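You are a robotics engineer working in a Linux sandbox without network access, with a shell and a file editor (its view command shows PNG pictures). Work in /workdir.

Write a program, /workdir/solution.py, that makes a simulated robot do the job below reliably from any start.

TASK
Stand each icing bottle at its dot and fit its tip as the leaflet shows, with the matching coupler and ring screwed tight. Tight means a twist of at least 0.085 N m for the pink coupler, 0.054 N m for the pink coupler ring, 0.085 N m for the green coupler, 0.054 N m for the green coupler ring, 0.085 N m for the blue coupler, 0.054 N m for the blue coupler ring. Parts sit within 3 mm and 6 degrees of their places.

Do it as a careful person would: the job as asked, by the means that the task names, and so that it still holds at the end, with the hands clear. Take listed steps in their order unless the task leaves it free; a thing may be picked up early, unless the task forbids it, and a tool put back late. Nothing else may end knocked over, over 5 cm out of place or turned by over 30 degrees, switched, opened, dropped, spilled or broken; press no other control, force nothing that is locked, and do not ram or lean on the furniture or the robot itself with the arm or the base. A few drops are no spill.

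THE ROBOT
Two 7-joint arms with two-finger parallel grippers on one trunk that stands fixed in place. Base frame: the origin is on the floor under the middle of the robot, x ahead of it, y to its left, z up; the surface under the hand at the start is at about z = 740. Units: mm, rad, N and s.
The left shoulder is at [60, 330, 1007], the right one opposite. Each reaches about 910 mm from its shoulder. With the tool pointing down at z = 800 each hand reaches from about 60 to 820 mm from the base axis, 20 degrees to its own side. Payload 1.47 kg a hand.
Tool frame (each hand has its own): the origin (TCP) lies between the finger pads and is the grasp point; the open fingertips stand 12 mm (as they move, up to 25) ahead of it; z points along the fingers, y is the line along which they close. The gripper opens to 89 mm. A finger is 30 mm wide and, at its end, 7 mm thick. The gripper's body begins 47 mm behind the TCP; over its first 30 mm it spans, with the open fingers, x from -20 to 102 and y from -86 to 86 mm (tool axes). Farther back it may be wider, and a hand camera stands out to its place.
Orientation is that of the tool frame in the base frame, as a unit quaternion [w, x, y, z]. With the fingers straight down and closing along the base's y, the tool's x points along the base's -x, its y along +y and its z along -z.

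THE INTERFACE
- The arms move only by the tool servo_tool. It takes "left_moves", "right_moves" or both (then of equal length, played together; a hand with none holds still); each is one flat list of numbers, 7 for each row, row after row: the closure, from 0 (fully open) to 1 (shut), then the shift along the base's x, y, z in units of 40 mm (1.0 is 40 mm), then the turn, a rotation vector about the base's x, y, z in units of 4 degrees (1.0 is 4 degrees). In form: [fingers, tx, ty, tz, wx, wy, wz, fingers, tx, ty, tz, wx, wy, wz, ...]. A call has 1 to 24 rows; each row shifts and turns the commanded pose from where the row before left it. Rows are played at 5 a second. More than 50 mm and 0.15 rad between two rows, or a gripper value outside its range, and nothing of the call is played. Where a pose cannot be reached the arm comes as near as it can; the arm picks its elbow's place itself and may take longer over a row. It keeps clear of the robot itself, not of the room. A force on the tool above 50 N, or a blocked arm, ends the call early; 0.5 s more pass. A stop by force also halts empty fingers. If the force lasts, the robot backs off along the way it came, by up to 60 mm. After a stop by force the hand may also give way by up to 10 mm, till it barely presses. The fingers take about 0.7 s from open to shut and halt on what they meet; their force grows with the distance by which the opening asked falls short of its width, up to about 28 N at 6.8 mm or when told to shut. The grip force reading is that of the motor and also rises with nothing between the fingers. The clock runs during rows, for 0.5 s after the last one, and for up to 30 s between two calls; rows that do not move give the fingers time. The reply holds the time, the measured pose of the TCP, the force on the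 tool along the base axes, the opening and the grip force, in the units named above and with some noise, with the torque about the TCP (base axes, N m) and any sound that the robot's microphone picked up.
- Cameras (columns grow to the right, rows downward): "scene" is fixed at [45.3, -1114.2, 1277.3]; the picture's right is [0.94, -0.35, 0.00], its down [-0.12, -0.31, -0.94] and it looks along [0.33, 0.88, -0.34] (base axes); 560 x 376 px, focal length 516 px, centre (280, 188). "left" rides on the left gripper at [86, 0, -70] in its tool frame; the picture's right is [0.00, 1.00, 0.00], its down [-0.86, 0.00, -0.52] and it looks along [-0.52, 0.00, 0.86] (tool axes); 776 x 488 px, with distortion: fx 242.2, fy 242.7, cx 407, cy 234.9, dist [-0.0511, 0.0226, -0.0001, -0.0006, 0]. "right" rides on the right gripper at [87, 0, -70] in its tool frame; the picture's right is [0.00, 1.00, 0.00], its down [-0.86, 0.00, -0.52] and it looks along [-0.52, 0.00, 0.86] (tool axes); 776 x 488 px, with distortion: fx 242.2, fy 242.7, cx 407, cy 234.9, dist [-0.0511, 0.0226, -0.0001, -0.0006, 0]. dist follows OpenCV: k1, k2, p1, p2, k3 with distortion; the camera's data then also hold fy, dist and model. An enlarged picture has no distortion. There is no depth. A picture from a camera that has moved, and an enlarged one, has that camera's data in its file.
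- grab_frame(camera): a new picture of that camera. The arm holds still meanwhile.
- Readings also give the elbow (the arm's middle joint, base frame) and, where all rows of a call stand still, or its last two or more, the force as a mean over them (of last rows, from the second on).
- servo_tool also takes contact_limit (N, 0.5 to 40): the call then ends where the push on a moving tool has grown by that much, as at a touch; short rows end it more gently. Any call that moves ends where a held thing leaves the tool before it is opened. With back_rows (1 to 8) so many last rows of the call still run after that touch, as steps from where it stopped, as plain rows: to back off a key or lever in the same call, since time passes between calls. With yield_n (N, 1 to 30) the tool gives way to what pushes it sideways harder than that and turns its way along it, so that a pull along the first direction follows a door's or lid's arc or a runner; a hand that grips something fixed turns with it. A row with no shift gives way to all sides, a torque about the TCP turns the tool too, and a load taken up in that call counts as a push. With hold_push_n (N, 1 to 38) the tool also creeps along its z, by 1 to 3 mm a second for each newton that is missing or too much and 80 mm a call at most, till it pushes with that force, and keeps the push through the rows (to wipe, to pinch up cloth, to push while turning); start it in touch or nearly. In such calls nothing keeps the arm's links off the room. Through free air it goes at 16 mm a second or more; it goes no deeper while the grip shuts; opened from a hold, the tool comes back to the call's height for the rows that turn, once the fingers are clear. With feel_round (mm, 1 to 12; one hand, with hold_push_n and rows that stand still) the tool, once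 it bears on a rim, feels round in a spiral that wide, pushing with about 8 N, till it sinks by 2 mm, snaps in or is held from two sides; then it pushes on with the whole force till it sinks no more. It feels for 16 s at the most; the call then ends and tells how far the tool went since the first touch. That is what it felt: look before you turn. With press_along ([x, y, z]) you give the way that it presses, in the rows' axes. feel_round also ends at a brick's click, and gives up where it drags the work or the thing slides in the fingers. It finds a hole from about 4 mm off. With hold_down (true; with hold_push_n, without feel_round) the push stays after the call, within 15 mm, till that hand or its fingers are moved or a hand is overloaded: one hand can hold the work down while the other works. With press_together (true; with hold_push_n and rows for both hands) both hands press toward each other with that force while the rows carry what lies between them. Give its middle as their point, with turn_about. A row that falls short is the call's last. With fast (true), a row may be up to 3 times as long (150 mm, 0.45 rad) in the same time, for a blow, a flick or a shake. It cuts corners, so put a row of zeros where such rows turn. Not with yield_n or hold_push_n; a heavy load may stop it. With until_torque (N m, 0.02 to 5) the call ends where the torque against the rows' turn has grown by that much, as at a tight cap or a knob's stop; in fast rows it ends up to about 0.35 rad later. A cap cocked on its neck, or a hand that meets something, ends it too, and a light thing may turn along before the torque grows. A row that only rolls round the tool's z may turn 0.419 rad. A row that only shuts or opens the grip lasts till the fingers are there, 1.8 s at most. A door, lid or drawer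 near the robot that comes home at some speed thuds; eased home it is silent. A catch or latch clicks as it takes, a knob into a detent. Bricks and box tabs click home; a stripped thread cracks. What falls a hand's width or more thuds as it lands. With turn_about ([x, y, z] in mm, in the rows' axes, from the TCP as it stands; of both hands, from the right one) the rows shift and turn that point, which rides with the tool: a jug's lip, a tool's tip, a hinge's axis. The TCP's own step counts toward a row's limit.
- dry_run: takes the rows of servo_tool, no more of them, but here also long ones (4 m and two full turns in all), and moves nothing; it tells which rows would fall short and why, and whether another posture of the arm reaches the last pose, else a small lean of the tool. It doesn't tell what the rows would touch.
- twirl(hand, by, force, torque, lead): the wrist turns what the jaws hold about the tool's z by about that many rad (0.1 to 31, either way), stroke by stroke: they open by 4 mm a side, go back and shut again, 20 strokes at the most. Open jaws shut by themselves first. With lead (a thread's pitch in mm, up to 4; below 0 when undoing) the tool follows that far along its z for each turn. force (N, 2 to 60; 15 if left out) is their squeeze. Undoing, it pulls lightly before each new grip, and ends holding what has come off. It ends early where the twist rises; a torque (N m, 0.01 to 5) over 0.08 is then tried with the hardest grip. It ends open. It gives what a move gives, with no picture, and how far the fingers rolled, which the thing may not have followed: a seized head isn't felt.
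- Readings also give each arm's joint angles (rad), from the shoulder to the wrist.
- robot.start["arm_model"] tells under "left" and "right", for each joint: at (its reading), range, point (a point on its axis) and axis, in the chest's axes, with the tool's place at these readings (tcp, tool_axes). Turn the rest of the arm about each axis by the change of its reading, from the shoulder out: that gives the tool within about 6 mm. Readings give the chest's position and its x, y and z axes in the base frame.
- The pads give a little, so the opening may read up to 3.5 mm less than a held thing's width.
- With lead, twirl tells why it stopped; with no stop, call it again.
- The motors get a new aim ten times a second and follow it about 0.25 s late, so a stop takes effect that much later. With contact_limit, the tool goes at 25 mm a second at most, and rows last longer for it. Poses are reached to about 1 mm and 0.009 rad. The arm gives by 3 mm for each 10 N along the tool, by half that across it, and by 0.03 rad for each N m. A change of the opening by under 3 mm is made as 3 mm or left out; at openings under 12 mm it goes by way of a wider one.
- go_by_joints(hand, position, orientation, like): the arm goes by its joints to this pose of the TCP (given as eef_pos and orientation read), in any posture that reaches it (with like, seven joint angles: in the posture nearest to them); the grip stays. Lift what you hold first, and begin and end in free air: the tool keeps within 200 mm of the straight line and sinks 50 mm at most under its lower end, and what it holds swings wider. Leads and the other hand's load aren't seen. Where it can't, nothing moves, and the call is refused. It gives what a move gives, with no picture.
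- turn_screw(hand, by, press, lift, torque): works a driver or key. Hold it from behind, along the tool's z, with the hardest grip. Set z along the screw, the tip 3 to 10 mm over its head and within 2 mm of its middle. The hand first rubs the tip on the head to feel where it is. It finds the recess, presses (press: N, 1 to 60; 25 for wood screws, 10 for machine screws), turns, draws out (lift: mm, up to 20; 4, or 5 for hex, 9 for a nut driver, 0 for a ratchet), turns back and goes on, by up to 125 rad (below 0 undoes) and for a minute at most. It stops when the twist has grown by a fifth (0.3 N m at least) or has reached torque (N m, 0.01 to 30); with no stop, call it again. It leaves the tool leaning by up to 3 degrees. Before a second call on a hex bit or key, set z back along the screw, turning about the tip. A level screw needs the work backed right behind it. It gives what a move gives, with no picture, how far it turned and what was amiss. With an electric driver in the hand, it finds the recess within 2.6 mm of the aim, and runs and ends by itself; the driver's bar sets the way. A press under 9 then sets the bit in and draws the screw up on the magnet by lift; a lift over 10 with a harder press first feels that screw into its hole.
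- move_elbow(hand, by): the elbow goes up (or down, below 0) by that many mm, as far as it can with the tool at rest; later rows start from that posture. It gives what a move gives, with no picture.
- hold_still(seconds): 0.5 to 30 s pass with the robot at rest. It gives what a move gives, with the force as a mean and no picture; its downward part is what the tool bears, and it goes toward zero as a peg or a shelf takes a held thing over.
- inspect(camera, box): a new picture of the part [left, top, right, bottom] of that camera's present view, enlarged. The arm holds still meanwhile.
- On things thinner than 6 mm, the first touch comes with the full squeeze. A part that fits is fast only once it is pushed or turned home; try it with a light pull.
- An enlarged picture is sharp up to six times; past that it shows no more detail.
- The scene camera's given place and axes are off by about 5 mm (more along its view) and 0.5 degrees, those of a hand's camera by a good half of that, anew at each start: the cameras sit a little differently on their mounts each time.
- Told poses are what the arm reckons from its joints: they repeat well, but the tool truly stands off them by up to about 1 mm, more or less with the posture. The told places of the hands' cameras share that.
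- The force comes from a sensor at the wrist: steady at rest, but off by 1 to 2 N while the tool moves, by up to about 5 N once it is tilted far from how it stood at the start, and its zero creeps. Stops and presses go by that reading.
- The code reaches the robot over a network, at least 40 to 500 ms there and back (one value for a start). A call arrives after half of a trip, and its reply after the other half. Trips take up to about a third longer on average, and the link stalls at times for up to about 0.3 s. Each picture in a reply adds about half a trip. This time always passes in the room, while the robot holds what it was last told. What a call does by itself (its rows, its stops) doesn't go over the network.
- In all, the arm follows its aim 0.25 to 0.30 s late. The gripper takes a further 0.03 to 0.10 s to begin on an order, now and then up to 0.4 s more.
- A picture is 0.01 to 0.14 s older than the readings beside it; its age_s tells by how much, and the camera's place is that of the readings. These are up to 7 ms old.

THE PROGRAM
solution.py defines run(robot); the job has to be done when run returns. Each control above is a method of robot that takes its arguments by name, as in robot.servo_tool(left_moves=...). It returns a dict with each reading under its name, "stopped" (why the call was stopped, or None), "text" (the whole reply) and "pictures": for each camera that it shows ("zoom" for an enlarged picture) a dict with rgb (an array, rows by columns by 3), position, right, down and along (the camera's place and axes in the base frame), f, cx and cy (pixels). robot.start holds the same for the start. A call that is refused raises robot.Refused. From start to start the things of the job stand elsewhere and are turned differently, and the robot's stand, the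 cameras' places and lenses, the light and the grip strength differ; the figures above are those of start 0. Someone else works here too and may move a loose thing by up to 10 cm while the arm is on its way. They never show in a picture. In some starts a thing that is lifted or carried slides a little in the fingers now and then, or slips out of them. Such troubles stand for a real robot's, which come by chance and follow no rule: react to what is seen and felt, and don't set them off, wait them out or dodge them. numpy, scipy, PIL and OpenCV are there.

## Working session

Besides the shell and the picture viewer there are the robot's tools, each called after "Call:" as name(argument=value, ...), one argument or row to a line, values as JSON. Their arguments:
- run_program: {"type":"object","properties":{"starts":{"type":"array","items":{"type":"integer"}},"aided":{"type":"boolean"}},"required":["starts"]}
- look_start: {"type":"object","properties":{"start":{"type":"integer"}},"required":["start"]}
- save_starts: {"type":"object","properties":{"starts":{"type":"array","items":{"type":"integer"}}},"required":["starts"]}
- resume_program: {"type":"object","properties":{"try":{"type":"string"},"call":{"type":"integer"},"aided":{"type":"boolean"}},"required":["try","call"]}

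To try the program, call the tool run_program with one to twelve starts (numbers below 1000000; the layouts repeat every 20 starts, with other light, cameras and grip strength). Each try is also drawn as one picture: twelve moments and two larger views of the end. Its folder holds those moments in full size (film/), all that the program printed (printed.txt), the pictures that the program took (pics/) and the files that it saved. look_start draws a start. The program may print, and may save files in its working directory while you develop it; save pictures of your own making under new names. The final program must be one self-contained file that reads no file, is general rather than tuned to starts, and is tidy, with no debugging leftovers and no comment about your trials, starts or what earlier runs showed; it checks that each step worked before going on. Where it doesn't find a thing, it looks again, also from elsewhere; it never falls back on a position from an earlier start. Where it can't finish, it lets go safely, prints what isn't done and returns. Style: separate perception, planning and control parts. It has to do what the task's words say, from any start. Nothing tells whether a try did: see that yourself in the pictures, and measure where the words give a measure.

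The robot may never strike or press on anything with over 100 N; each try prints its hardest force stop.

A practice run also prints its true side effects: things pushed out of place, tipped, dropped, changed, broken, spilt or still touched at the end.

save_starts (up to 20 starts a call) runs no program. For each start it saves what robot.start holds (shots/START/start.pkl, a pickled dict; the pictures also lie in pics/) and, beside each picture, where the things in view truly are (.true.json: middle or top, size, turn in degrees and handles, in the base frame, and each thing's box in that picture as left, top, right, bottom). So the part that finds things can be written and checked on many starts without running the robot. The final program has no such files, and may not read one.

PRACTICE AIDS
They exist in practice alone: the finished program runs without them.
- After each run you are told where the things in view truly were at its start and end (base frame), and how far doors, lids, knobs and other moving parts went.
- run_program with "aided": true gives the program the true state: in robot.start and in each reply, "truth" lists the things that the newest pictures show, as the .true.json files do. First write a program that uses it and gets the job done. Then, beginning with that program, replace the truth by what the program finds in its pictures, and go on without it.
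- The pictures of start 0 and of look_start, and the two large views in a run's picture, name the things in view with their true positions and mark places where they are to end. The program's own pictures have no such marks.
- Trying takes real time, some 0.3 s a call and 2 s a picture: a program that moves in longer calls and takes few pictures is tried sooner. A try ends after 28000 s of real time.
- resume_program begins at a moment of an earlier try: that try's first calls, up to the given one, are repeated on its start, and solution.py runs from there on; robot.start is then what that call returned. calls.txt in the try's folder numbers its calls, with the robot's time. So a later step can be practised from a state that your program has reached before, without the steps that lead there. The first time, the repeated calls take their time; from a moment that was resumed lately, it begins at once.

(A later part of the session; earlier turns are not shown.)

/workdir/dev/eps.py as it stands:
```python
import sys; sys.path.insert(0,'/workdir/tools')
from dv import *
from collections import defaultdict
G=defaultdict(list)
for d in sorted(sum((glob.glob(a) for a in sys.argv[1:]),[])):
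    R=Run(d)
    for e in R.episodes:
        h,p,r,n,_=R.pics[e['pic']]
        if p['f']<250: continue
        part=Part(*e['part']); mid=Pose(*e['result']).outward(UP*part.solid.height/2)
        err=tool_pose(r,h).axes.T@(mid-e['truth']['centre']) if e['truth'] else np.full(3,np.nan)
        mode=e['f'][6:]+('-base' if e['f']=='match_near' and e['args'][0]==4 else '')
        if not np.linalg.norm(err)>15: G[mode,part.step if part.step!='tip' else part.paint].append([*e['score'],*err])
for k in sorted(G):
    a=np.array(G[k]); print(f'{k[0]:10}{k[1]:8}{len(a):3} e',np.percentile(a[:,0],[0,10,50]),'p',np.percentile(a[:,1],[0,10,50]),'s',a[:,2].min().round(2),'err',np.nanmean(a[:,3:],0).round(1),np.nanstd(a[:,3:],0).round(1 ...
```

Call:
run_program(
  starts=[402,407,408,409,410,411,412,413,414,415,417,418],
  aided=true,
)

```text
start 402: the program ran to its end; ended at 876 s after 343 calls; force stops 0; side effects: none; picture: runs/018_start402/film.png
truly, at the start (base frame, mm): icing bottle stand middle [658.0, -124.0, 758.0], turned 86.0 degrees; pink icing bottle middle [820.0, 121.0, 787.0], turned -137.0 degrees; gold star tip middle [604.0, -521.0, 757.0], turned 136.0 degrees; green icing bottle middle [783.0, 218.0, 787.0], turned 26.0 degrees; copper leaf tip middle [705.0, -338.0, 757.0], turned -114.0 degrees; blue icing bottle middle [704.0, 97.0, 787.0], turned 33.0 degrees; steel round tip middle [646.0, -465.0, 757.0], turned -16.0 degrees; pink coupler middle [533.0, -40.0, 757.0], turned -149.0 degrees; pink coupler ring middle [516.0, -268.0, 746.0], turned 119.0 degrees; green coupler middle [452.0, 80.0, 757.0], turned 84.0 degrees; green coupler ring middle [583.0, -426.0, 746.0], turned -105.0 degrees; blue coupler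 middle [618.0, 104.0, 757.0], turned 159.0 degrees; blue coupler ring middle [633.0, -310.0, 746.0], turned 174.0 degrees; icing bottle leaflet middle [859.0, -221.0, 873.0], turned -89.0 degrees
truly, at the end (base frame, mm): icing bottle stand middle [658.0, -124.0, 758.0], turned 86.0 degrees; pink icing bottle middle [642.0, -208.0, 793.0], turned -95.0 degrees; gold star tip middle [642.0, -208.0, 870.0], turned 137.0 degrees; green icing bottle middle [648.0, -124.0, 793.0], turned -94.0 degrees; copper leaf tip middle [648.0, -125.0, 870.0], turned -112.0 degrees; blue icing bottle middle [655.0, -39.0, 793.0], turned -6.0 degrees; steel round tip middle [655.0, -39.0, 870.0], turned -8.0 degrees; pink coupler middle [642.0, -208.0, 846.0], turned -164.0 degrees; pink coupler ring middle [642.0, -208.0, 852.0], turned 122.0 degrees; green coupler middle [648.0, -124.0, 846.0], turned 103.0 degrees; green coupler ring middle [648.0, -124.0, 852.0], turned -105.0 degrees; blue coupler middle [655.0, -39.0, 846.0], turned 147.0 degrees; blue coupler ring middle [655.0, -39.0, 852.0], turned -180.0 degrees; icing bottle leaflet middle [859.0, -221.0, 873.0], turned -89.0 degrees
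[343] All three bottles are fitted.
calls 343 time 874

start 407: the program ran to its end; ended at 766 s after 324 calls; force stops 0; side effects: none; picture: runs/018_start407/film.png
truly, at the start (base frame, mm): icing bottle stand middle [492.0, -28.0, 758.0], turned -125.0 degrees; pink icing bottle middle [563.0, 287.0, 787.0], turned 175.0 degrees; gold star tip middle [631.0, -317.0, 757.0], turned -168.0 degrees; green icing bottle middle [627.0, 359.0, 787.0], turned -55.0 degrees; copper leaf tip middle [530.0, -211.0, 757.0], turned -105.0 degrees; blue icing bottle middle [500.0, 187.0, 787.0], turned -120.0 degrees; steel round tip middle [630.0, -212.0, 757.0], turned 66.0 degrees; pink coupler middle [414.0, 169.0, 757.0], turned -180.0 degrees; pink coupler ring middle [484.0, -271.0, 746.0], turned -30.0 degrees; green coupler middle [416.0, 235.0, 757.0], turned 69.0 degrees; green coupler ring middle [537.0, -355.0, 746.0], turned -164.0 degrees; blue coupler middle [452.0, 325.0, 757.0], turned 175.0 degrees; blue coupler ring middle [423.0, -279.0, 746.0], turned 54.0 degrees; icing bottle leaflet middle [774.0, -30.0, 873.0], turned -91.0 degrees
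truly, at the end (base frame, mm): icing bottle stand middle [492.0, -28.0, 758.0], turned -125.0 degrees; pink icing bottle middle [548.0, 36.0, 793.0], turned 144.0 degrees; gold star tip middle [548.0, 36.0, 870.0], turned -147.0 degrees; green icing bottle middle [500.0, -34.0, 793.0], turned -37.0 degrees; copper leaf tip middle [500.0, -34.0, 870.0], turned -104.0 degrees; blue icing bottle middle [451.0, -104.0, 793.0], turned -126.0 degrees; steel round tip middle [452.0, -104.0, 870.0], turned 81.0 degrees; pink coupler middle [548.0, 36.0, 846.0], turned 173.0 degrees; pink coupler ring middle [548.0, 36.0, 852.0], turned -33.0 degrees; green coupler middle [500.0, -34.0, 846.0], turned 73.0 degrees; green coupler ring middle [500.0, -34.0, 852.0], turned -174.0 degrees; blue coupler middle [451.0, -104.0, 846.0], turned 171.0 degrees; blue coupler ring middle [451.0, -104.0, 852.0], turned 44.0 degrees; icing bottle leaflet middle [774.0, -30.0, 873.0], turned -91.0 degrees
[324] All three bottles are fitted.
calls 324 time 766

start 408: the program ran to its end; ended at 836 s after 320 calls; force stops 0; side effects: none; picture: runs/018_start408/film.png
truly, at the start (base frame, mm): icing bottle stand middle [420.0, -177.0, 758.0], turned -98.0 degrees; pink icing bottle middle [637.0, 106.0, 787.0], turned 66.0 degrees; gold star tip middle [443.0, -396.0, 757.0], turned -174.0 degrees; green icing bottle middle [555.0, 221.0, 787.0], turned 11.0 degrees; copper leaf tip middle [481.0, -414.0, 757.0], turned -176.0 degrees; blue icing bottle middle [511.0, 31.0, 787.0], turned 25.0 degrees; steel round tip middle [579.0, -305.0, 757.0], turned 36.0 degrees; pink coupler middle [285.0, 24.0, 757.0], turned -98.0 degrees; pink coupler ring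 middle [277.0, -391.0, 746.0], turned -31.0 degrees; green coupler middle [353.0, 135.0, 757.0], turned 52.0 degrees; green coupler ring middle [439.0, -478.0, 746.0], turned 13.0 degrees; blue coupler middle [428.0, 110.0, 757.0], turned 0.0 degrees; blue coupler ring middle [309.0, -308.0, 746.0], turned 1.0 degrees; icing bottle leaflet middle [725.0, -200.0, 873.0], turned -84.0 degrees
truly, at the end (base frame, mm): icing bottle stand middle [419.0, -177.0, 758.0], turned -98.0 degrees; pink icing bottle middle [440.0, -94.0, 793.0], turned -10.0 degrees; gold star tip middle [440.0, -94.0, 870.0], turned -169.0 degrees; green icing bottle middle [429.0, -178.0, 793.0], turned -100.0 degrees; copper leaf tip middle [430.0, -178.0, 870.0], turned -175.0 degrees; blue icing bottle middle [418.0, -262.0, 793.0], turned 81.0 degrees; steel round tip middle [418.0, -263.0, 870.0], turned 38.0 degrees; pink coupler middle [440.0, -94.0, 846.0], turned -111.0 degrees; pink coupler ring middle [440.0, -94.0, 852.0], turned -30.0 degrees; green coupler middle [429.0, -178.0, 846.0], turned 44.0 degrees; green coupler ring middle [429.0, -178.0, 852.0], turned 55.0 degrees; blue coupler middle [418.0, -262.0, 846.0], turned 5.0 degrees; blue coupler ring middle [418.0, -262.0, 852.0], turned 6.0 degrees; icing bottle leaflet middle [725.0, -200.0, 873.0], turned -84.0 degrees
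[320] All three bottles are fitted.
calls 320 time 835

start 409: the program ran to its end; ended at 870 s after 343 calls; force stops 0; side effects: none; picture: runs/018_start409/film.png
truly, at the start (base frame, mm): icing bottle stand middle [446.0, -134.0, 758.0], turned -120.0 degrees; pink icing bottle middle [571.0, 184.0, 787.0], turned 33.0 degrees; gold star tip middle [573.0, -455.0, 757.0], turned -131.0 degrees; green icing bottle middle [441.0, 251.0, 787.0], turned 130.0 degrees; copper leaf tip middle [534.0, -380.0, 757.0], turned 62.0 degrees; blue icing bottle middle [500.0, 60.0, 787.0], turned 134.0 degrees; steel round tip middle [503.0, -322.0, 757.0], turned -116.0 degrees; pink coupler middle [302.0, -50.0, 757.0], turned -80.0 degrees; pink coupler ring middle [342.0, -379.0, 746.0], turned -46.0 degrees; green coupler middle [430.0, 71.0, 757.0], turned -172.0 degrees; green coupler ring middle [468.0, -466.0, 746.0], turned 16.0 degrees; blue coupler middle [341.0, 173.0, 757.0], turned 113.0 degrees; blue coupler ring middle [379.0, -318.0, 746.0], turned -81.0 degrees; icing bottle leaflet middle [787.0, -148.0, 873.0], turned -97.0 degrees
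truly, at the end (base frame, mm): icing bottle stand middle [446.0, -134.0, 758.0], turned -120.0 degrees; pink icing bottle middle [497.0, -65.0, 793.0], turned -32.0 degrees; gold star tip middle [497.0, -65.0, 870.0], turned -132.0 degrees; green icing bottle middle [456.0, -138.0, 793.0], turned 151.0 degrees; copper leaf tip middle [456.0, -138.0, 870.0], turned 110.0 degrees; blue icing bottle middle [412.0, -213.0, 793.0], turned 150.0 degrees; steel round tip middle [412.0, -213.0, 870.0], turned -114.0 degrees; pink coupler middle [497.0, -65.0, 846.0], turned -84.0 degrees; pink coupler ring middle [497.0, -65.0, 852.0], turned -37.0 degrees; green coupler middle [456.0, -138.0, 846.0], turned -133.0 degrees; green coupler ring middle [456.0, -138.0, 852.0], turned 15.0 degrees; blue coupler middle [412.0, -213.0, 846.0], turned 117.0 degrees; blue coupler ring middle [412.0, -213.0, 852.0], turned -79.0 degrees; icing bottle leaflet middle [787.0, -148.0, 873.0], turned -97.0 degrees
[343] All three bottles are fitted.
calls 343 time 868

start 410: the program ran to its end; ended at 814 s after 332 calls; force stops 0; side effects: none; picture: runs/018_start410/film.png
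truly, at the start (base frame, mm): icing bottle stand middle [434.0, -72.0, 758.0], turned -91.0 degrees; pink icing bottle middle [468.0, 314.0, 787.0], turned -94.0 degrees; gold star tip middle [489.0, -336.0, 757.0], turned 68.0 degrees; green icing bottle middle [541.0, 302.0, 787.0], turned -171.0 degrees; copper leaf tip middle [377.0, -266.0, 757.0], turned -120.0 degrees; blue icing bottle middle [513.0, 161.0, 787.0], turned 29.0 degrees; steel round tip middle [566.0, -219.0, 757.0], turned -1.0 degrees; pink coupler middle [305.0, 147.0, 757.0], turned 123.0 degrees; pink coupler ring middle [301.0, -251.0, 746.0], turned 32.0 degrees; green coupler middle [401.0, 135.0, 757.0], turned -55.0 degrees; green coupler ring middle [333.0, -420.0, 746.0], turned 50.0 degrees; blue coupler middle [317.0, 358.0, 757.0], turned 159.0 degrees; blue coupler ring middle [262.0, -101.0, 746.0], turned -172.0 degrees; icing bottle leaflet middle [732.0, -66.0, 873.0], turned -82.0 degrees
truly, at the end (base frame, mm): icing bottle stand middle [434.0, -72.0, 758.0], turned -91.0 degrees; pink icing bottle middle [445.0, 13.0, 793.0], turned -93.0 degrees; gold star tip middle [445.0, 13.0, 870.0], turned 76.0 degrees; green icing bottle middle [444.0, -72.0, 793.0], turned 87.0 degrees; copper leaf tip middle [444.0, -73.0, 870.0], turned -99.0 degrees; blue icing bottle middle [442.0, -158.0, 793.0], turned 0.0 degrees; steel round tip middle [442.0, -158.0, 870.0], turned 0.0 degrees; pink coupler middle [445.0, 13.0, 846.0], turned 132.0 degrees; pink coupler ring middle [445.0, 13.0, 852.0], turned 50.0 degrees; green coupler middle [444.0, -72.0, 846.0], turned -44.0 degrees; green coupler ring middle [444.0, -72.0, 852.0], turned 41.0 degrees; blue coupler middle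 [442.0, -158.0, 846.0], turned 160.0 degrees; blue coupler ring middle [442.0, -158.0, 852.0], turned -180.0 degrees; icing bottle leaflet middle [732.0, -66.0, 873.0], turned -82.0 degrees
[332] All three bottles are fitted.
calls 332 time 813

start 411: the program ran to its end; ended at 786 s after 319 calls; force stops 0; side effects: none; picture: runs/018_start411/film.png
truly, at the start (base frame, mm): icing bottle stand middle [443.0, -61.0, 758.0], turned 14.0 degrees; pink icing bottle middle [528.0, 238.0, 787.0], turned 132.0 degrees; gold star tip middle [552.0, -381.0, 757.0], turned 162.0 degrees; green icing bottle middle [406.0, 406.0, 787.0], turned 109.0 degrees; copper leaf tip middle [545.0, -210.0, 757.0], turned -58.0 degrees; blue icing bottle middle [559.0, 119.0, 787.0], turned 114.0 degrees; steel round tip middle [574.0, -290.0, 757.0], turned 127.0 degrees; pink coupler middle [359.0, 103.0, 757.0], turned 65.0 degrees; pink coupler ring middle [301.0, -302.0, 746.0], turned 55.0 degrees; green coupler middle [434.0, 60.0, 757.0], turned 161.0 degrees; green coupler ring middle [345.0, -411.0, 746.0], turned -28.0 degrees; blue coupler middle [316.0, 250.0, 757.0], turned -155.0 degrees; blue coupler ring middle [304.0, -185.0, 746.0], turned -4.0 degrees; icing bottle leaflet middle [767.0, -88.0, 873.0], turned -91.0 degrees
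truly, at the end (base frame, mm): icing bottle stand middle [443.0, -61.0, 758.0], turned 14.0 degrees; pink icing bottle middle [358.0, -72.0, 793.0], turned 102.0 degrees; gold star tip middle [358.0, -72.0, 870.0], turned 161.0 degrees; green icing bottle middle [441.0, -52.0, 793.0], turned 103.0 degrees; copper leaf tip middle [440.0, -51.0, 870.0], turned -54.0 degrees; blue icing bottle middle [523.0, -31.0, 793.0], turned 102.0 degrees; steel round tip middle [523.0, -31.0, 870.0], turned 137.0 degrees; pink coupler middle [358.0, -72.0, 846.0], turned 61.0 degrees; pink coupler ring middle [358.0, -72.0, 852.0], turned 72.0 degrees; green coupler middle [441.0, -52.0, 846.0], turned 135.0 degrees; green coupler ring middle [441.0, -52.0, 852.0], turned -37.0 degrees; blue coupler middle [523.0, -31.0, 846.0], turned -164.0 degrees; blue coupler ring middle [523.0, -31.0, 852.0], turned -4.0 degrees; icing bottle leaflet middle [767.0, -88.0, 873.0], turned -91.0 degrees
[319] All three bottles are fitted.
calls 319 time 785

start 412: the program ran to its end; ended at 818 s after 315 calls; force stops 0; side effects: none; picture: runs/018_start412/film.png
truly, at the start (base frame, mm): icing bottle stand middle [561.0, 18.0, 758.0], turned -34.0 degrees; pink icing bottle middle [759.0, 235.0, 787.0], turned -2.0 degrees; gold star tip middle [610.0, -244.0, 757.0], turned -75.0 degrees; green icing bottle middle [677.0, 403.0, 787.0], turned 149.0 degrees; copper leaf tip middle [664.0, -188.0, 757.0], turned -49.0 degrees; blue icing bottle middle [684.0, 194.0, 787.0], turned 91.0 degrees; steel round tip middle [628.0, -303.0, 757.0], turned 119.0 degrees; pink coupler middle [567.0, 272.0, 757.0], turned -39.0 degrees; pink coupler ring middle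 [439.0, -246.0, 746.0], turned -8.0 degrees; green coupler middle [487.0, 371.0, 757.0], turned -176.0 degrees; green coupler ring middle [573.0, -346.0, 746.0], turned 1.0 degrees; blue coupler middle [561.0, 367.0, 757.0], turned -10.0 degrees; blue coupler ring middle [503.0, -152.0, 746.0], turned -80.0 degrees; icing bottle leaflet middle [911.0, 101.0, 873.0], turned -88.0 degrees
truly, at the end (base frame, mm): icing bottle stand middle [561.0, 18.0, 758.0], turned -34.0 degrees; pink icing bottle middle [496.0, 75.0, 793.0], turned -35.0 degrees; gold star tip middle [496.0, 75.0, 870.0], turned -101.0 degrees; green icing bottle middle [566.0, 26.0, 793.0], turned 143.0 degrees; copper leaf tip middle [566.0, 26.0, 870.0], turned -59.0 degrees; blue icing bottle middle [636.0, -22.0, 793.0], turned 54.0 degrees; steel round tip middle [637.0, -21.0, 870.0], turned 115.0 degrees; pink coupler middle [496.0, 75.0, 846.0], turned -34.0 degrees; pink coupler ring middle [496.0, 75.0, 852.0], turned -8.0 degrees; green coupler middle [566.0, 26.0, 846.0], turned 175.0 degrees; green coupler ring middle [566.0, 26.0, 852.0], turned 7.0 degrees; blue coupler middle [636.0, -22.0, 846.0], turned -3.0 degrees; blue coupler ring middle [636.0, -22.0, 852.0], turned -75.0 degrees; icing bottle leaflet middle [911.0, 101.0, 873.0], turned -88.0 degrees
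[315] All three bottles are fitted.
calls 315 time 816

start 413: the program ran to its end; ended at 810 s after 334 calls; force stops 0; side effects: none; picture: runs/018_start413/film.png
truly, at the start (base frame, mm): icing bottle stand middle [433.0, 51.0, 758.0], turned 52.0 degrees; pink icing bottle middle [684.0, 371.0, 787.0], turned -77.0 degrees; gold star tip middle [553.0, -288.0, 757.0], turned 174.0 degrees; green icing bottle middle [515.0, 470.0, 787.0], turned -169.0 degrees; copper leaf tip middle [677.0, -188.0, 757.0], turned 179.0 degrees; blue icing bottle middle [600.0, 324.0, 787.0], turned -164.0 degrees; steel round tip middle [647.0, -133.0, 757.0], turned 30.0 degrees; pink coupler middle [508.0, 297.0, 757.0], turned -165.0 degrees; pink coupler ring middle [379.0, -231.0, 746.0], turned 21.0 degrees; green coupler middle [356.0, 283.0, 757.0], turned -54.0 degrees; green coupler ring middle [467.0, -203.0, 746.0], turned -134.0 degrees; blue coupler middle [428.0, 501.0, 757.0], turned 42.0 degrees; blue coupler ring middle [413.0, -127.0, 746.0], turned -1.0 degrees
truly, at the end (base frame, mm): icing bottle stand middle [433.0, 51.0, 758.0], turned 52.0 degrees; pink icing bottle middle [373.0, -10.0, 793.0], turned -131.0 degrees; gold star tip middle [372.0, -10.0, 870.0], turned -175.0 degrees; green icing bottle middle [425.0, 57.0, 793.0], turned -130.0 degrees; copper leaf tip middle [425.0, 57.0, 870.0], turned -131.0 degrees; blue icing bottle middle [478.0, 124.0, 793.0], turned -130.0 degrees; steel round tip middle [478.0, 124.0, 870.0], turned 44.0 degrees; pink coupler middle [373.0, -10.0, 846.0], turned -167.0 degrees; pink coupler ring middle [373.0, -10.0, 852.0], turned 33.0 degrees; green coupler middle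 [425.0, 57.0, 846.0], turned -54.0 degrees; green coupler ring middle [425.0, 57.0, 852.0], turned -134.0 degrees; blue coupler middle [478.0, 124.0, 846.0], turned 49.0 degrees; blue coupler ring middle [478.0, 124.0, 852.0], turned -13.0 degrees; icing bottle leaflet middle [801.0, 106.0, 873.0], turned -97.0 degrees
[334] All three bottles are fitted.
calls 334 time 809

start 414: the program ran to its end; ended at 838 s after 356 calls; force stops 0; side effects: none; picture: runs/018_start414/film.png
truly, at the start (base frame, mm): icing bottle stand middle [501.0, -118.0, 758.0], turned 18.0 degrees; pink icing bottle middle [689.0, 100.0, 787.0], turned 44.0 degrees; gold star tip middle [606.0, -505.0, 757.0], turned 146.0 degrees; green icing bottle middle [564.0, 150.0, 787.0], turned -18.0 degrees; copper leaf tip middle [608.0, -301.0, 757.0], turned -23.0 degrees; blue icing bottle middle [580.0, 73.0, 787.0], turned 150.0 degrees; steel round tip middle [603.0, -362.0, 757.0], turned -32.0 degrees; pink coupler middle [466.0, 66.0, 757.0], turned -154.0 degrees; pink coupler ring middle [535.0, -398.0, 746.0], turned 63.0 degrees; green coupler middle [389.0, 74.0, 757.0], turned -20.0 degrees; green coupler ring middle [376.0, -494.0, 746.0], turned -86.0 degrees; blue coupler middle [426.0, 215.0, 757.0], turned -94.0 degrees; blue coupler ring middle [492.0, -271.0, 746.0], turned -65.0 degrees; icing bottle leaflet middle [758.0, -216.0, 873.0], turned -90.0 degrees
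truly, at the end (base frame, mm): icing bottle stand middle [501.0, -118.0, 758.0], turned 18.0 degrees; pink icing bottle middle [417.0, -134.0, 793.0], turned 17.0 degrees; gold star tip middle [417.0, -134.0, 870.0], turned 147.0 degrees; green icing bottle middle [498.0, -108.0, 793.0], turned -74.0 degrees; copper leaf tip middle [498.0, -108.0, 870.0], turned 39.0 degrees; blue icing bottle middle [578.0, -83.0, 793.0], turned -164.0 degrees; steel round tip middle [578.0, -83.0, 870.0], turned -25.0 degrees; pink coupler middle [417.0, -134.0, 846.0], turned -160.0 degrees; pink coupler ring middle [417.0, -134.0, 852.0], turned 56.0 degrees; green coupler middle [498.0, -108.0, 846.0], turned -15.0 degrees; green coupler ring middle [498.0, -108.0, 852.0], turned -79.0 degrees; blue coupler middle [578.0, -83.0, 846.0], turned -54.0 degrees; blue coupler ring middle [578.0, -83.0, 852.0], turned -66.0 degrees; icing bottle leaflet middle [758.0, -216.0, 873.0], turned -90.0 degrees
[356] All three bottles are fitted.
calls 356 time 837

start 415: the program ran to its end; ended at 823 s after 356 calls; force stops 0; side effects: none; picture: runs/018_start415/film.png
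truly, at the start (base frame, mm): icing bottle stand middle [516.0, 70.0, 758.0], turned -90.0 degrees; pink icing bottle middle [596.0, 366.0, 787.0], turned 46.0 degrees; gold star tip middle [420.0, -351.0, 757.0], turned 5.0 degrees; green icing bottle middle [459.0, 502.0, 787.0], turned 121.0 degrees; copper leaf tip middle [457.0, -174.0, 757.0], turned -115.0 degrees; blue icing bottle middle [555.0, 245.0, 787.0], turned 156.0 degrees; steel round tip middle [535.0, -88.0, 757.0], turned 84.0 degrees; pink coupler middle [341.0, 171.0, 757.0], turned -135.0 degrees; pink coupler ring middle [307.0, -173.0, 746.0], turned 158.0 degrees; green coupler middle [366.0, 273.0, 757.0], turned -64.0 degrees; green coupler ring middle [522.0, -165.0, 746.0], turned -5.0 degrees; blue coupler middle [451.0, 376.0, 757.0], turned -66.0 degrees; blue coupler ring middle [359.0, -47.0, 746.0], turned 83.0 degrees; icing bottle leaflet middle [766.0, -16.0, 873.0], turned -81.0 degrees
truly, at the end (base frame, mm): icing bottle stand middle [516.0, 70.0, 758.0], turned -90.0 degrees; pink icing bottle middle [526.0, 155.0, 793.0], turned 87.0 degrees; gold star tip middle [526.0, 155.0, 870.0], turned 3.0 degrees; green icing bottle middle [526.0, 70.0, 793.0], turned 178.0 degrees; copper leaf tip middle [526.0, 70.0, 870.0], turned -83.0 degrees; blue icing bottle middle [525.0, -15.0, 793.0], turned 180.0 degrees; steel round tip middle [525.0, -16.0, 870.0], turned 70.0 degrees; pink coupler middle [526.0, 155.0, 846.0], turned -144.0 degrees; pink coupler ring middle [526.0, 155.0, 852.0], turned 154.0 degrees; green coupler middle [526.0, 70.0, 846.0], turned -69.0 degrees; green coupler ring middle [526.0, 70.0, 852.0], turned 29.0 degrees; blue coupler middle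 [525.0, -15.0, 846.0], turned -54.0 degrees; blue coupler ring middle [525.0, -15.0, 852.0], turned 74.0 degrees; icing bottle leaflet middle [766.0, -16.0, 873.0], turned -81.0 degrees
[39] pink bottle: stopped in row 5 (left hand): the held thing left the tool; the commanded pose is now the measured one
[356] All three bottles are fitted.
calls 356 time 822

start 417: the program ran to its end; ended at 801 s after 315 calls; force stops 0; side effects: none; picture: runs/018_start417/film.png
truly, at the start (base frame, mm): icing bottle stand middle [497.0, -135.0, 758.0], turned -90.0 degrees; pink icing bottle middle [690.0, 70.0, 787.0], turned -116.0 degrees; gold star tip middle [545.0, -509.0, 757.0], turned -3.0 degrees; green icing bottle middle [543.0, 149.0, 787.0], turned 10.0 degrees; copper leaf tip middle [490.0, -332.0, 757.0], turned 25.0 degrees; blue icing bottle middle [452.0, 80.0, 787.0], turned -90.0 degrees; steel round tip middle [567.0, -400.0, 757.0], turned 113.0 degrees; pink coupler middle [336.0, -68.0, 757.0], turned 95.0 degrees; pink coupler ring middle [383.0, -262.0, 746.0], turned 14.0 degrees; green coupler middle [309.0, 139.0, 757.0], turned 117.0 degrees; green coupler ring middle [417.0, -411.0, 746.0], turned -24.0 degrees; blue coupler middle [299.0, 242.0, 757.0], turned 155.0 degrees; blue coupler ring middle [324.0, -235.0, 746.0], turned -115.0 degrees; icing bottle leaflet middle [721.0, -205.0, 873.0], turned -83.0 degrees
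truly, at the end (base frame, mm): icing bottle stand middle [497.0, -135.0, 758.0], turned -90.0 degrees; pink icing bottle middle [507.0, -50.0, 793.0], turned 178.0 degrees; gold star tip middle [507.0, -50.0, 870.0], turned -11.0 degrees; green icing bottle middle [507.0, -135.0, 793.0], turned -92.0 degrees; copper leaf tip middle [507.0, -134.0, 870.0], turned 33.0 degrees; blue icing bottle middle [507.0, -220.0, 793.0], turned -1.0 degrees; steel round tip middle [507.0, -220.0, 870.0], turned 117.0 degrees; pink coupler middle [507.0, -50.0, 846.0], turned 82.0 degrees; pink coupler ring middle [507.0, -50.0, 852.0], turned 17.0 degrees; green coupler middle [507.0, -135.0, 846.0], turned 121.0 degrees; green coupler ring middle [507.0, -135.0, 852.0], turned -18.0 degrees; blue coupler middle [507.0, -220.0, 846.0], turned 161.0 degrees; blue coupler ring middle [507.0, -220.0, 852.0], turned -122.0 degrees; icing bottle leaflet middle [721.0, -205.0, 873.0], turned -83.0 degrees
[315] All three bottles are fitted.
calls 315 time 799

start 418: the program ran to its end; ended at 980 s after 386 calls; force stops 0; side effects: none; picture: runs/018_start418/film.png
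truly, at the start (base frame, mm): icing bottle stand middle [497.0, -83.0, 758.0], turned -90.0 degrees; pink icing bottle middle [620.0, 224.0, 787.0], turned 77.0 degrees; gold star tip middle [550.0, -452.0, 757.0], turned 56.0 degrees; green icing bottle middle [688.0, 324.0, 787.0], turned -48.0 degrees; copper leaf tip middle [611.0, -197.0, 757.0], turned -58.0 degrees; blue icing bottle middle [632.0, 75.0, 787.0], turned -78.0 degrees; steel round tip middle [638.0, -394.0, 757.0], turned 100.0 degrees; pink coupler middle [395.0, -5.0, 757.0], turned -94.0 degrees; pink coupler ring middle [560.0, -269.0, 746.0], turned 6.0 degrees; green coupler middle [498.0, 98.0, 757.0], turned 71.0 degrees; green coupler ring middle [508.0, -358.0, 746.0], turned -127.0 degrees; blue coupler middle [503.0, 207.0, 757.0], turned 180.0 degrees; blue coupler ring middle [413.0, -183.0, 746.0], turned 171.0 degrees; icing bottle leaflet middle [808.0, -72.0, 873.0], turned -93.0 degrees
truly, at the end (base frame, mm): icing bottle stand middle [497.0, -83.0, 758.0], turned -90.0 degrees; pink icing bottle middle [508.0, 2.0, 793.0], turned -2.0 degrees; gold star tip middle [507.0, 2.0, 870.0], turned 63.0 degrees; green icing bottle middle [507.0, -84.0, 793.0], turned 178.0 degrees; copper leaf tip middle [507.0, -83.0, 870.0], turned -47.0 degrees; blue icing bottle middle [506.0, -168.0, 793.0], turned -93.0 degrees; steel round tip middle [506.0, -169.0, 870.0], turned 110.0 degrees; pink coupler middle [508.0, 2.0, 846.0], turned -87.0 degrees; pink coupler ring middle [508.0, 2.0, 852.0], turned 6.0 degrees; green coupler middle [507.0, -84.0, 846.0], turned 53.0 degrees; green coupler ring middle [507.0, -84.0, 852.0], turned -94.0 degrees; blue coupler middle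 [506.0, -168.0, 846.0], turned 142.0 degrees; blue coupler ring middle [506.0, -168.0, 852.0], turned -178.0 degrees; icing bottle leaflet middle [808.0, -72.0, 873.0], turned -93.0 degrees
[65] green bottle: stopped in row 5 (left hand): the held thing left the tool; the commanded pose is now the measured one
[243] copper tip: the fingers did not close on it
[386] All three bottles are fitted.
calls 386 time 978
```

```bash
cd /workdir; cp -r src /workdir/src_v1
python dev/stats.py 'runs/018_*' | grep -v "touch$" | cut -c1-170; python dev/eps.py 'runs/018_*'
```

```text
runs/018_start402
   [103] moved pink coupler [533.0, -40.0, 757.0]->[568.0, 6.0, 757.0] tilt 0 yaw -149.0->-157.0
runs/018_start407
runs/018_start408
runs/018_start409
   [209] moved copper leaf tip [534.0, -380.0, 757.0]->[613.0, -399.0, 757.0] tilt 0 yaw 62.0->48.0
runs/018_start410
   [167] slide blue coupler [-0.8  0.3 -4.8] tilt 0->0 z884 
runs/018_start411
runs/018_start412
runs/018_start413
runs/018_start414
runs/018_start415
   [61] slide pink icing bottle [-0.   0.8  5.8] tilt 0->0 z839 
   [106] slide blue icing bottle [0.6 0.8 4. ] tilt 0->0 z841 
runs/018_start417
   [91] slide blue icing bottle [-2.2 -1.1 -0.3] tilt 0->0 z845 
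runs/018_start418
   [237] moved copper leaf tip [611.0, -197.0, 757.0]->[583.0, -139.0, 757.0] tilt 0 yaw -58.0->-55.0
gripped   bottle   38 e [0.45 0.5  0.57] p [0.63 0.69 0.77] s 0.82 err [-0.6  0.2 -0. ] [0.5 0.5 0.1] [1.9 1.3 0.4]
gripped   copper   12 e [0.47 0.47 0.56] p [0.46 0.51 0.57] s 0.88 err [-0.3  0.1  0. ] [0.4 0.7 0. ] [1.2 1.6 0. ]
gripped   coupler  36 e [0.51 0.56 0.61] p [0.75 0.83 0.9 ] s 0.84 err [-0.4  0.1  0.4] [0.6 0.5 0.2] [2.  1.3 0.5]
gripped   gold     12 e [0.38 0.47 0.5 ] p [0.57 0.61 0.63] s 0.88 err [-0.1 -0.2  0. ] [0.5 0.6 0. ] [0.9 1.3 0. ]
gripped   ring     36 e [0.58 0.59 0.63] p [0.42 0.61 0.9 ] s 1.0 err [-0.2  0.   0.5] [0.4 0.5 0.2] [1.2 1.2 0.5]
gripped   steel    12 e [0.47 0.47 0.53] p [0.58 0.64 0.76] s 0.48 err [-0.2 -0.2  0. ] [0.6 0.7 0.2] [1.5 1.5 0.5]
held      bottle   37 e [0.55 0.6  0.64] p [0.71 0.8  0.84] s 0.85 err [-0.6  0.1  0.1] [0.4 0.4 0.4] [1.5 0.9 1.1]
held      copper   12 e [0.5  0.53 0.58] p [0.43 0.44 0.5 ] s 0.88 err [-0.4 -0.2  0.2] [0.4 0.6 0.4] [1.1 1.2 0.8]
held      coupler  36 e [0.52 0.56 0.6 ] p [0.66 0.76 0.91] s 0.84 err [-0.3  0.1  0.1] [0.6 0.4 0.3] [1.5 1.  0.7]
held      gold     12 e [0.53 0.55 0.58] p [0.65 0.65 0.68] s 0.88 err [-0.3 -0.3  0.1] [0.6 0.6 0.5] [1.2 1.4 1. ]
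held      ring     42 e [0.5  0.58 0.64] p [0.42 0.82 0.87] s 0.99 err [-0.1 -0.   0.1] [0.4 0.6 0.4] [1.  1.5 0.8]
held      steel    12 e [0.48 0.51 0.55] p [0.   0.13 0.36] s 0.48 err [-0.3 -0.1  0.2] [0.6 0.5 0.4] [1.2 1.  0.8]
near      bottle   40 e [0.61 0.65 0.73] p [0.67 0.7  0.77] s 0.87 err [-0.2  0.3 -0. ] [0.5 0.6 0.1] [1.6 1.5 0.3]
near      copper   15 e [0.51 0.54 0.58] p [0.66 0.82 0.86] s 0.85 err [-0.1 -0.1 -0. ] [0.6 0.5 0. ] [1.3 0.9 0. ]
near      coupler  37 e [0.55 0.61 0.64] p [0.83 0.91 0.96] s 0.85 err [-0.1  0.  -0.5] [0.6 0.5 0. ] [1.3 1.3 0.6]
near      gold     12 e [0.6  0.61 0.62] p [0.88 0.89 0.9 ] s 0.9 err [ 0.3 -0.   0. ] [0.5 0.4 0. ] [1.3 0.9 0. ]
near      ring     36 e [0.65 0.67 0.7 ] p [0.68 0.83 0.96] s 1.0 err [-0.1  0.  -0.5] [0.5 0.5 0.1] [1.  1.1 1. ]
near      steel    12 e [0.58 0.58 0.61] p [0.93 0.95 0.99] s 0.62 err [-0.1  0.1  0. ] [0.6 0.6 0. ] [1.1 1.4 0.1]
near-base bottle   36 e [0.58 0.59 0.64] p [0.79 0.88 0.97] s 0.54 err [-0.3  0.2  0.1] [0.4 0.5 0.3] [0.9 1.2 0.8]
near-base copper   14 e [0.58 0.6  0.62] p [0.55 0.57 0.64] s 0.82 err [-0.4 -0.3  0.2] [0.6 0.7 1.1] [1.6 2.  2.2]
near-base coupler  36 e [0.39 0.59 0.64] p [0.7  0.85 0.96] s 0.52 err [-0.1 -0.2  0.1] [0.5 0.7 0.5] [1.2 1.6 1.2]
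near-base gold     14 e [0.54 0.56 0.59] p [0.69 0.75 0.79] s 0.91 err [ 0.1 -0.1 -0.8] [0.7 0.6 0.8] [1.2 1.4 1.5]
near-base steel    14 e [0.51 0.53 0.59] p [0. 0. 0.] s 0.37 err [ 0.1  0.2 -0.2] [0.6 0.5 0.7] [1.2 1.3 1.5]
seated    bottle   37 e [0.61 0.65 0.7 ] p [0.84 0.93 0.98] s 0.74 err [-0.4  0.2  0.1] [0.5 0.3 0.4] [1.6 0.8 0.8]
seated    copper   12 e [0.59 0.6  0.63] p [0.54 0.58 0.63] s 0.81 err [-0.5 -0.2  0.5] [0.5 0.7 0.9] [1.7 1.4 2.2]
seated    coupler  39 e [0.53 0.58 0.61] p [0.91 0.97 0.99] s 0.83 err [0.  0.1 0.1] [0.6 0.5 0.5] [1.6 1.  1.2]
seated    gold     13 e [0.59 0.59 0.63] p [0.74 0.76 0.79] s 0.9 err [ 0.2 -0.2 -0.6] [0.5 0.6 0.9] [1.1 1.5 1.5]
seated    ring     73 e [0.43 0.53 0.62] p [0.71 0.82 0.97] s 0.82 err [ 0.2  0.2 -0. ] [0.6 0.6 0.7] [1.4 1.7 2.1]
seated    steel    12 e [0.5  0.53 0.59] p [0.   0.   0.02] s 0.57 err [-0.   0.1 -0.1] [0.6 0.7 0.7] [1.1 1.4 1.5]
```

```bash
cd /workdir; grep -n "" runs/018_start418/detail.txt | sed -n '8,26p' | cut -c1-250; echo; grep -A14 -B6 "did not close" runs/018_start418/detail.txt | cut -c1-250; grep -c tuck runs/018_*/detail.txt | tr '\n' ' '; grep -h "STOP\|DRY\|REFUSED\|SOUND" runs/018_*/detail.txt | cut -c1-220
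```

```text
8:[42 85s] match_held pink bottle pic 15 e0.63 p0.85 s0.90 moved [-0.4  0.   0. ] [ 0.  -0.3  0. ] err [-0.5 -0.6  0.2] tilt 0
9:[49 98s] touch [506.6, 1.7, 813.8] [-0.3, 0.2, 0.3]
10:[52 101s] match_seated pink bottle pic 16 e0.70 p0.96 s0.78 moved [-0.3  0.2  0.2] [0.  0.  0.1] err [-0.3  0.5  0.2] tilt 0
11:[52 101s] advance pink bottle done=True cpu 0.8
12:[53 101s] choose green bottle left [687.6 323.6 808.4] h42 t0 o62 -> [506.3 -83.3 814.4] h90 t0 home=True c11.8 cpu 0.0
13:[56 105s] match_near green bottle pic 18 e0.73 p0.74 s0.91 moved [ 0.  -0.2  0. ] [0.  0.  0.5] err [-0.6 -0.2  0. ] tilt 0
14:[57 105s] choose green bottle left [687.5 323.7 808.4] h42 t0 o62 -> [506.3 -83.3 814.4] h90 t0 home=True c11.5 cpu 0.0
15:[64 118s] match_gripped green bottle pic 19 e0.57 p0.73 s0.89 moved [-0.5 -0.3  0. ] [0.  0.  0.3] err [-0.3  0.2 -0. ] tilt 0
16:[65 121s] STOP servo_tool stopped in row 5 (left hand): the held thing left the tool; the commanded pose is now the measured one
17:[65 121s] PRINT green bottle: stopped in row 5 (left hand): the held thing left the tool; the commanded pose is now the measured one
18:[71 132s] match_seated pink bottle pic 21 e0.75 p0.92 s0.76 moved [-0.4  0.2 -0.3] [ 0.  -0.   0.1] err [-0.3 -0.  -0.3] tilt 0
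19:[72 132s] match_seated green bottle pic 22 e0.13 p0.65 s0.78 moved [-0.   1.3  4.2] [-0.   0.  -0.9] err [ 193.4 -398.7   -1.9] tilt 0
20:[72 132s] check_stand pink bottle green bottle cpu 0.3
21:[76 141s] match_near green bottle pic 24 e0.66 p0.71 s0.92 moved [-0.2  0.5  0. ] [-0.   0.  -0.8] err [-0.4  0.2  0. ] tilt 0
22:[76 141s] search green bottle [685.6 322.8 787. ] lean 0 truth {'name': 'green icing bottle', 'centre': [686.0, 323.0, 787.0], 'size': [44.0, 44.0, 94.0], 'yaw': -52.0, 'tilt': 0, 'foot_top_z': [740.0, 834.0], 'call': 76} cpu 0.5
23:[77 141s] choose green bottle left [685.6 322.8 808.4] h38 t0 o62 -> [506.3 -83.3 814.4] h-90 t0 home=True c11.7 cpu 0.0
24:[80 145s] match_near green bottle pic 26 e0.74 p0.70 s0.89 moved [-0.3  0.   0. ] [ 0.  -0.   0.3] err [-0.8 -0.   0. ] tilt 0
25:[81 145s] choose green bottle left [685.4 322.5 808.4] h38 t0 o62 -> [506.3 -83.3 814.4] h-90 t0 home=True c11.5 cpu 0.0
26:[89 160s] match_gripped green bottle pic 27 e0.56 p0.74 s0.91 moved [-0.2 -0.2  0. ] [ 0.  -0.   0.5] err [-0.9 -0.2  0. ] tilt 0

[228 560s] touch [506.7, 2.0, 881.1] [-0.9, 0.4, 0.7]
[231 563s] match_seated gold tip pic 54 e0.61 p0.79 s0.92 moved [-0.1  0.3 -0.9] [-0.  -0.  -2.8] err [ 0.1  0.4 -0.9] tilt 0
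[231 563s] advance gold tip done=True cpu 1.4
[232 563s] choose copper tip right [ 610.2 -197.8  768. ] h29 t0 o36 -> [506.5 -83.1 881. ] h29 t0 home=True c14.5 cpu 0.4
[235 568s] match_near copper tip pic 56 e0.53 p0.85 s0.91 moved [ 0.8 -0.6  0. ] [-0. -0. -1.] err [-0.4 -0.3  0. ] tilt 0
[236 568s] choose copper tip right [ 610.5 -196.9  768. ] h29 t0 o36 -> [506.5 -83.1 881. ] h29 t0 home=True c14.3 cpu 0.4
[243 583s] PRINT copper tip: the fingers did not close on it
[248 591s] match_seated gold tip pic 58 e0.64 p0.79 s0.91 moved [0.2 0.2 0.8] [-0. -0. -4.] err [0.  0.2 0.8] tilt 0
[249 591s] match_seated green coupler pic 59 e0.61 p0.97 s0.88 moved [-0.2 -0.7 -0.3] [0. 0. 0.] err [ 0.3 -0.9  0.2] tilt 0
[250 591s] match_seated blue coupler pic 60 e0.64 p0.98 s0.88 moved [-0.3 -1.  -0.9] [-0. -0. -0.] err [ 0.2 -0.2 -0.4] tilt 0
[250 591s] check_stand gold tip green coupler blue coupler cpu 0.5
[251 591s] choose copper tip right [ 610.5 -196.9  768. ] h29 t0 o36 -> [506.5 -83.1 881. ] h29 t0 home=True c15.3 cpu 0.4
[254 600s] match_near copper tip pic 62 e0.56 p0.86 s0.91 moved [ 2.3  0.8 -0. ] [0.  0.  2.6] err [-1.3 -0.4  0. ] tilt 0
[255 600s] choose copper tip right [ 581.7 -139.3  768. ] h-10 t0 o36 -> [506.5 -83.1 881. ] h-1 t0 home=True c16.8 cpu 0.6
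[258 605s] match_near copper tip pic 64 e0.51 p0.81 s0.91 moved [ 0.5 -0.  -0. ] [-0.  -0.  -9.5] err [-0.7  0.4 -0. ] tilt 0
[259 605s] choose copper tip right [ 582.2 -139.3  768. ] h-10 t0 o36 -> [506.5 -83.1 881. ] h-1 t0 home=True c16.4 cpu 0.6
[267 620s] match_gripped copper tip pic 65 e0.61 p0.60 s0.89 moved [-0.8  0.5  0. ] [  -0.1   -0.7 -172.1] err [-0.5  0.8 -0. ] tilt 1
[269 624s] match_held copper tip pic 66 e0.62 p0.54 s0.88 moved [-0.  0.  0.] [ 0.  0. -0.] err [-1.1  0.5  0.6] tilt 1
[269 624s] match_near green coupler pic 66 e0.63 p0.70 s0.86 moved [-0.6  0.6 -0. ] [0. 0. 0.] err [-1.2  1.1  0.7] tilt 0
[273 632s] touch [506.7, -83.4, 879.4] [-0.9, 0.1, 0.7]
[276 635s] match_seated copper tip pic 67 e0.62 p0.58 s0.92 moved [-0.1  0.3  0.1] [ -0.1  -0.2 -52.7] err [-0.6  0.4  0.1] tilt 0
runs/018_start402/detail.txt:3 runs/018_start407/detail.txt:3 runs/018_start408/detail.txt:1 runs/018_start409/detail.txt:1 runs/018_start410/detail.txt:3 runs/018_start411/detail.txt:5 runs/018_start412/detail.txt:3 runs/018_start413/detail.txt:3 runs/018_start414/detail.txt:1 runs/018_start415/detail.txt:2 runs/018_start417/detail.txt:2 runs/018_start418/detail.txt:2 [39 66s] STOP servo_tool stopped in row 5 (left hand): the held thing left the tool; the commanded pose is now the measured one
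[65 121s] STOP servo_tool stopped in row 5 (left hand): the held thing left the tool; the commanded pose is now the measured one
```

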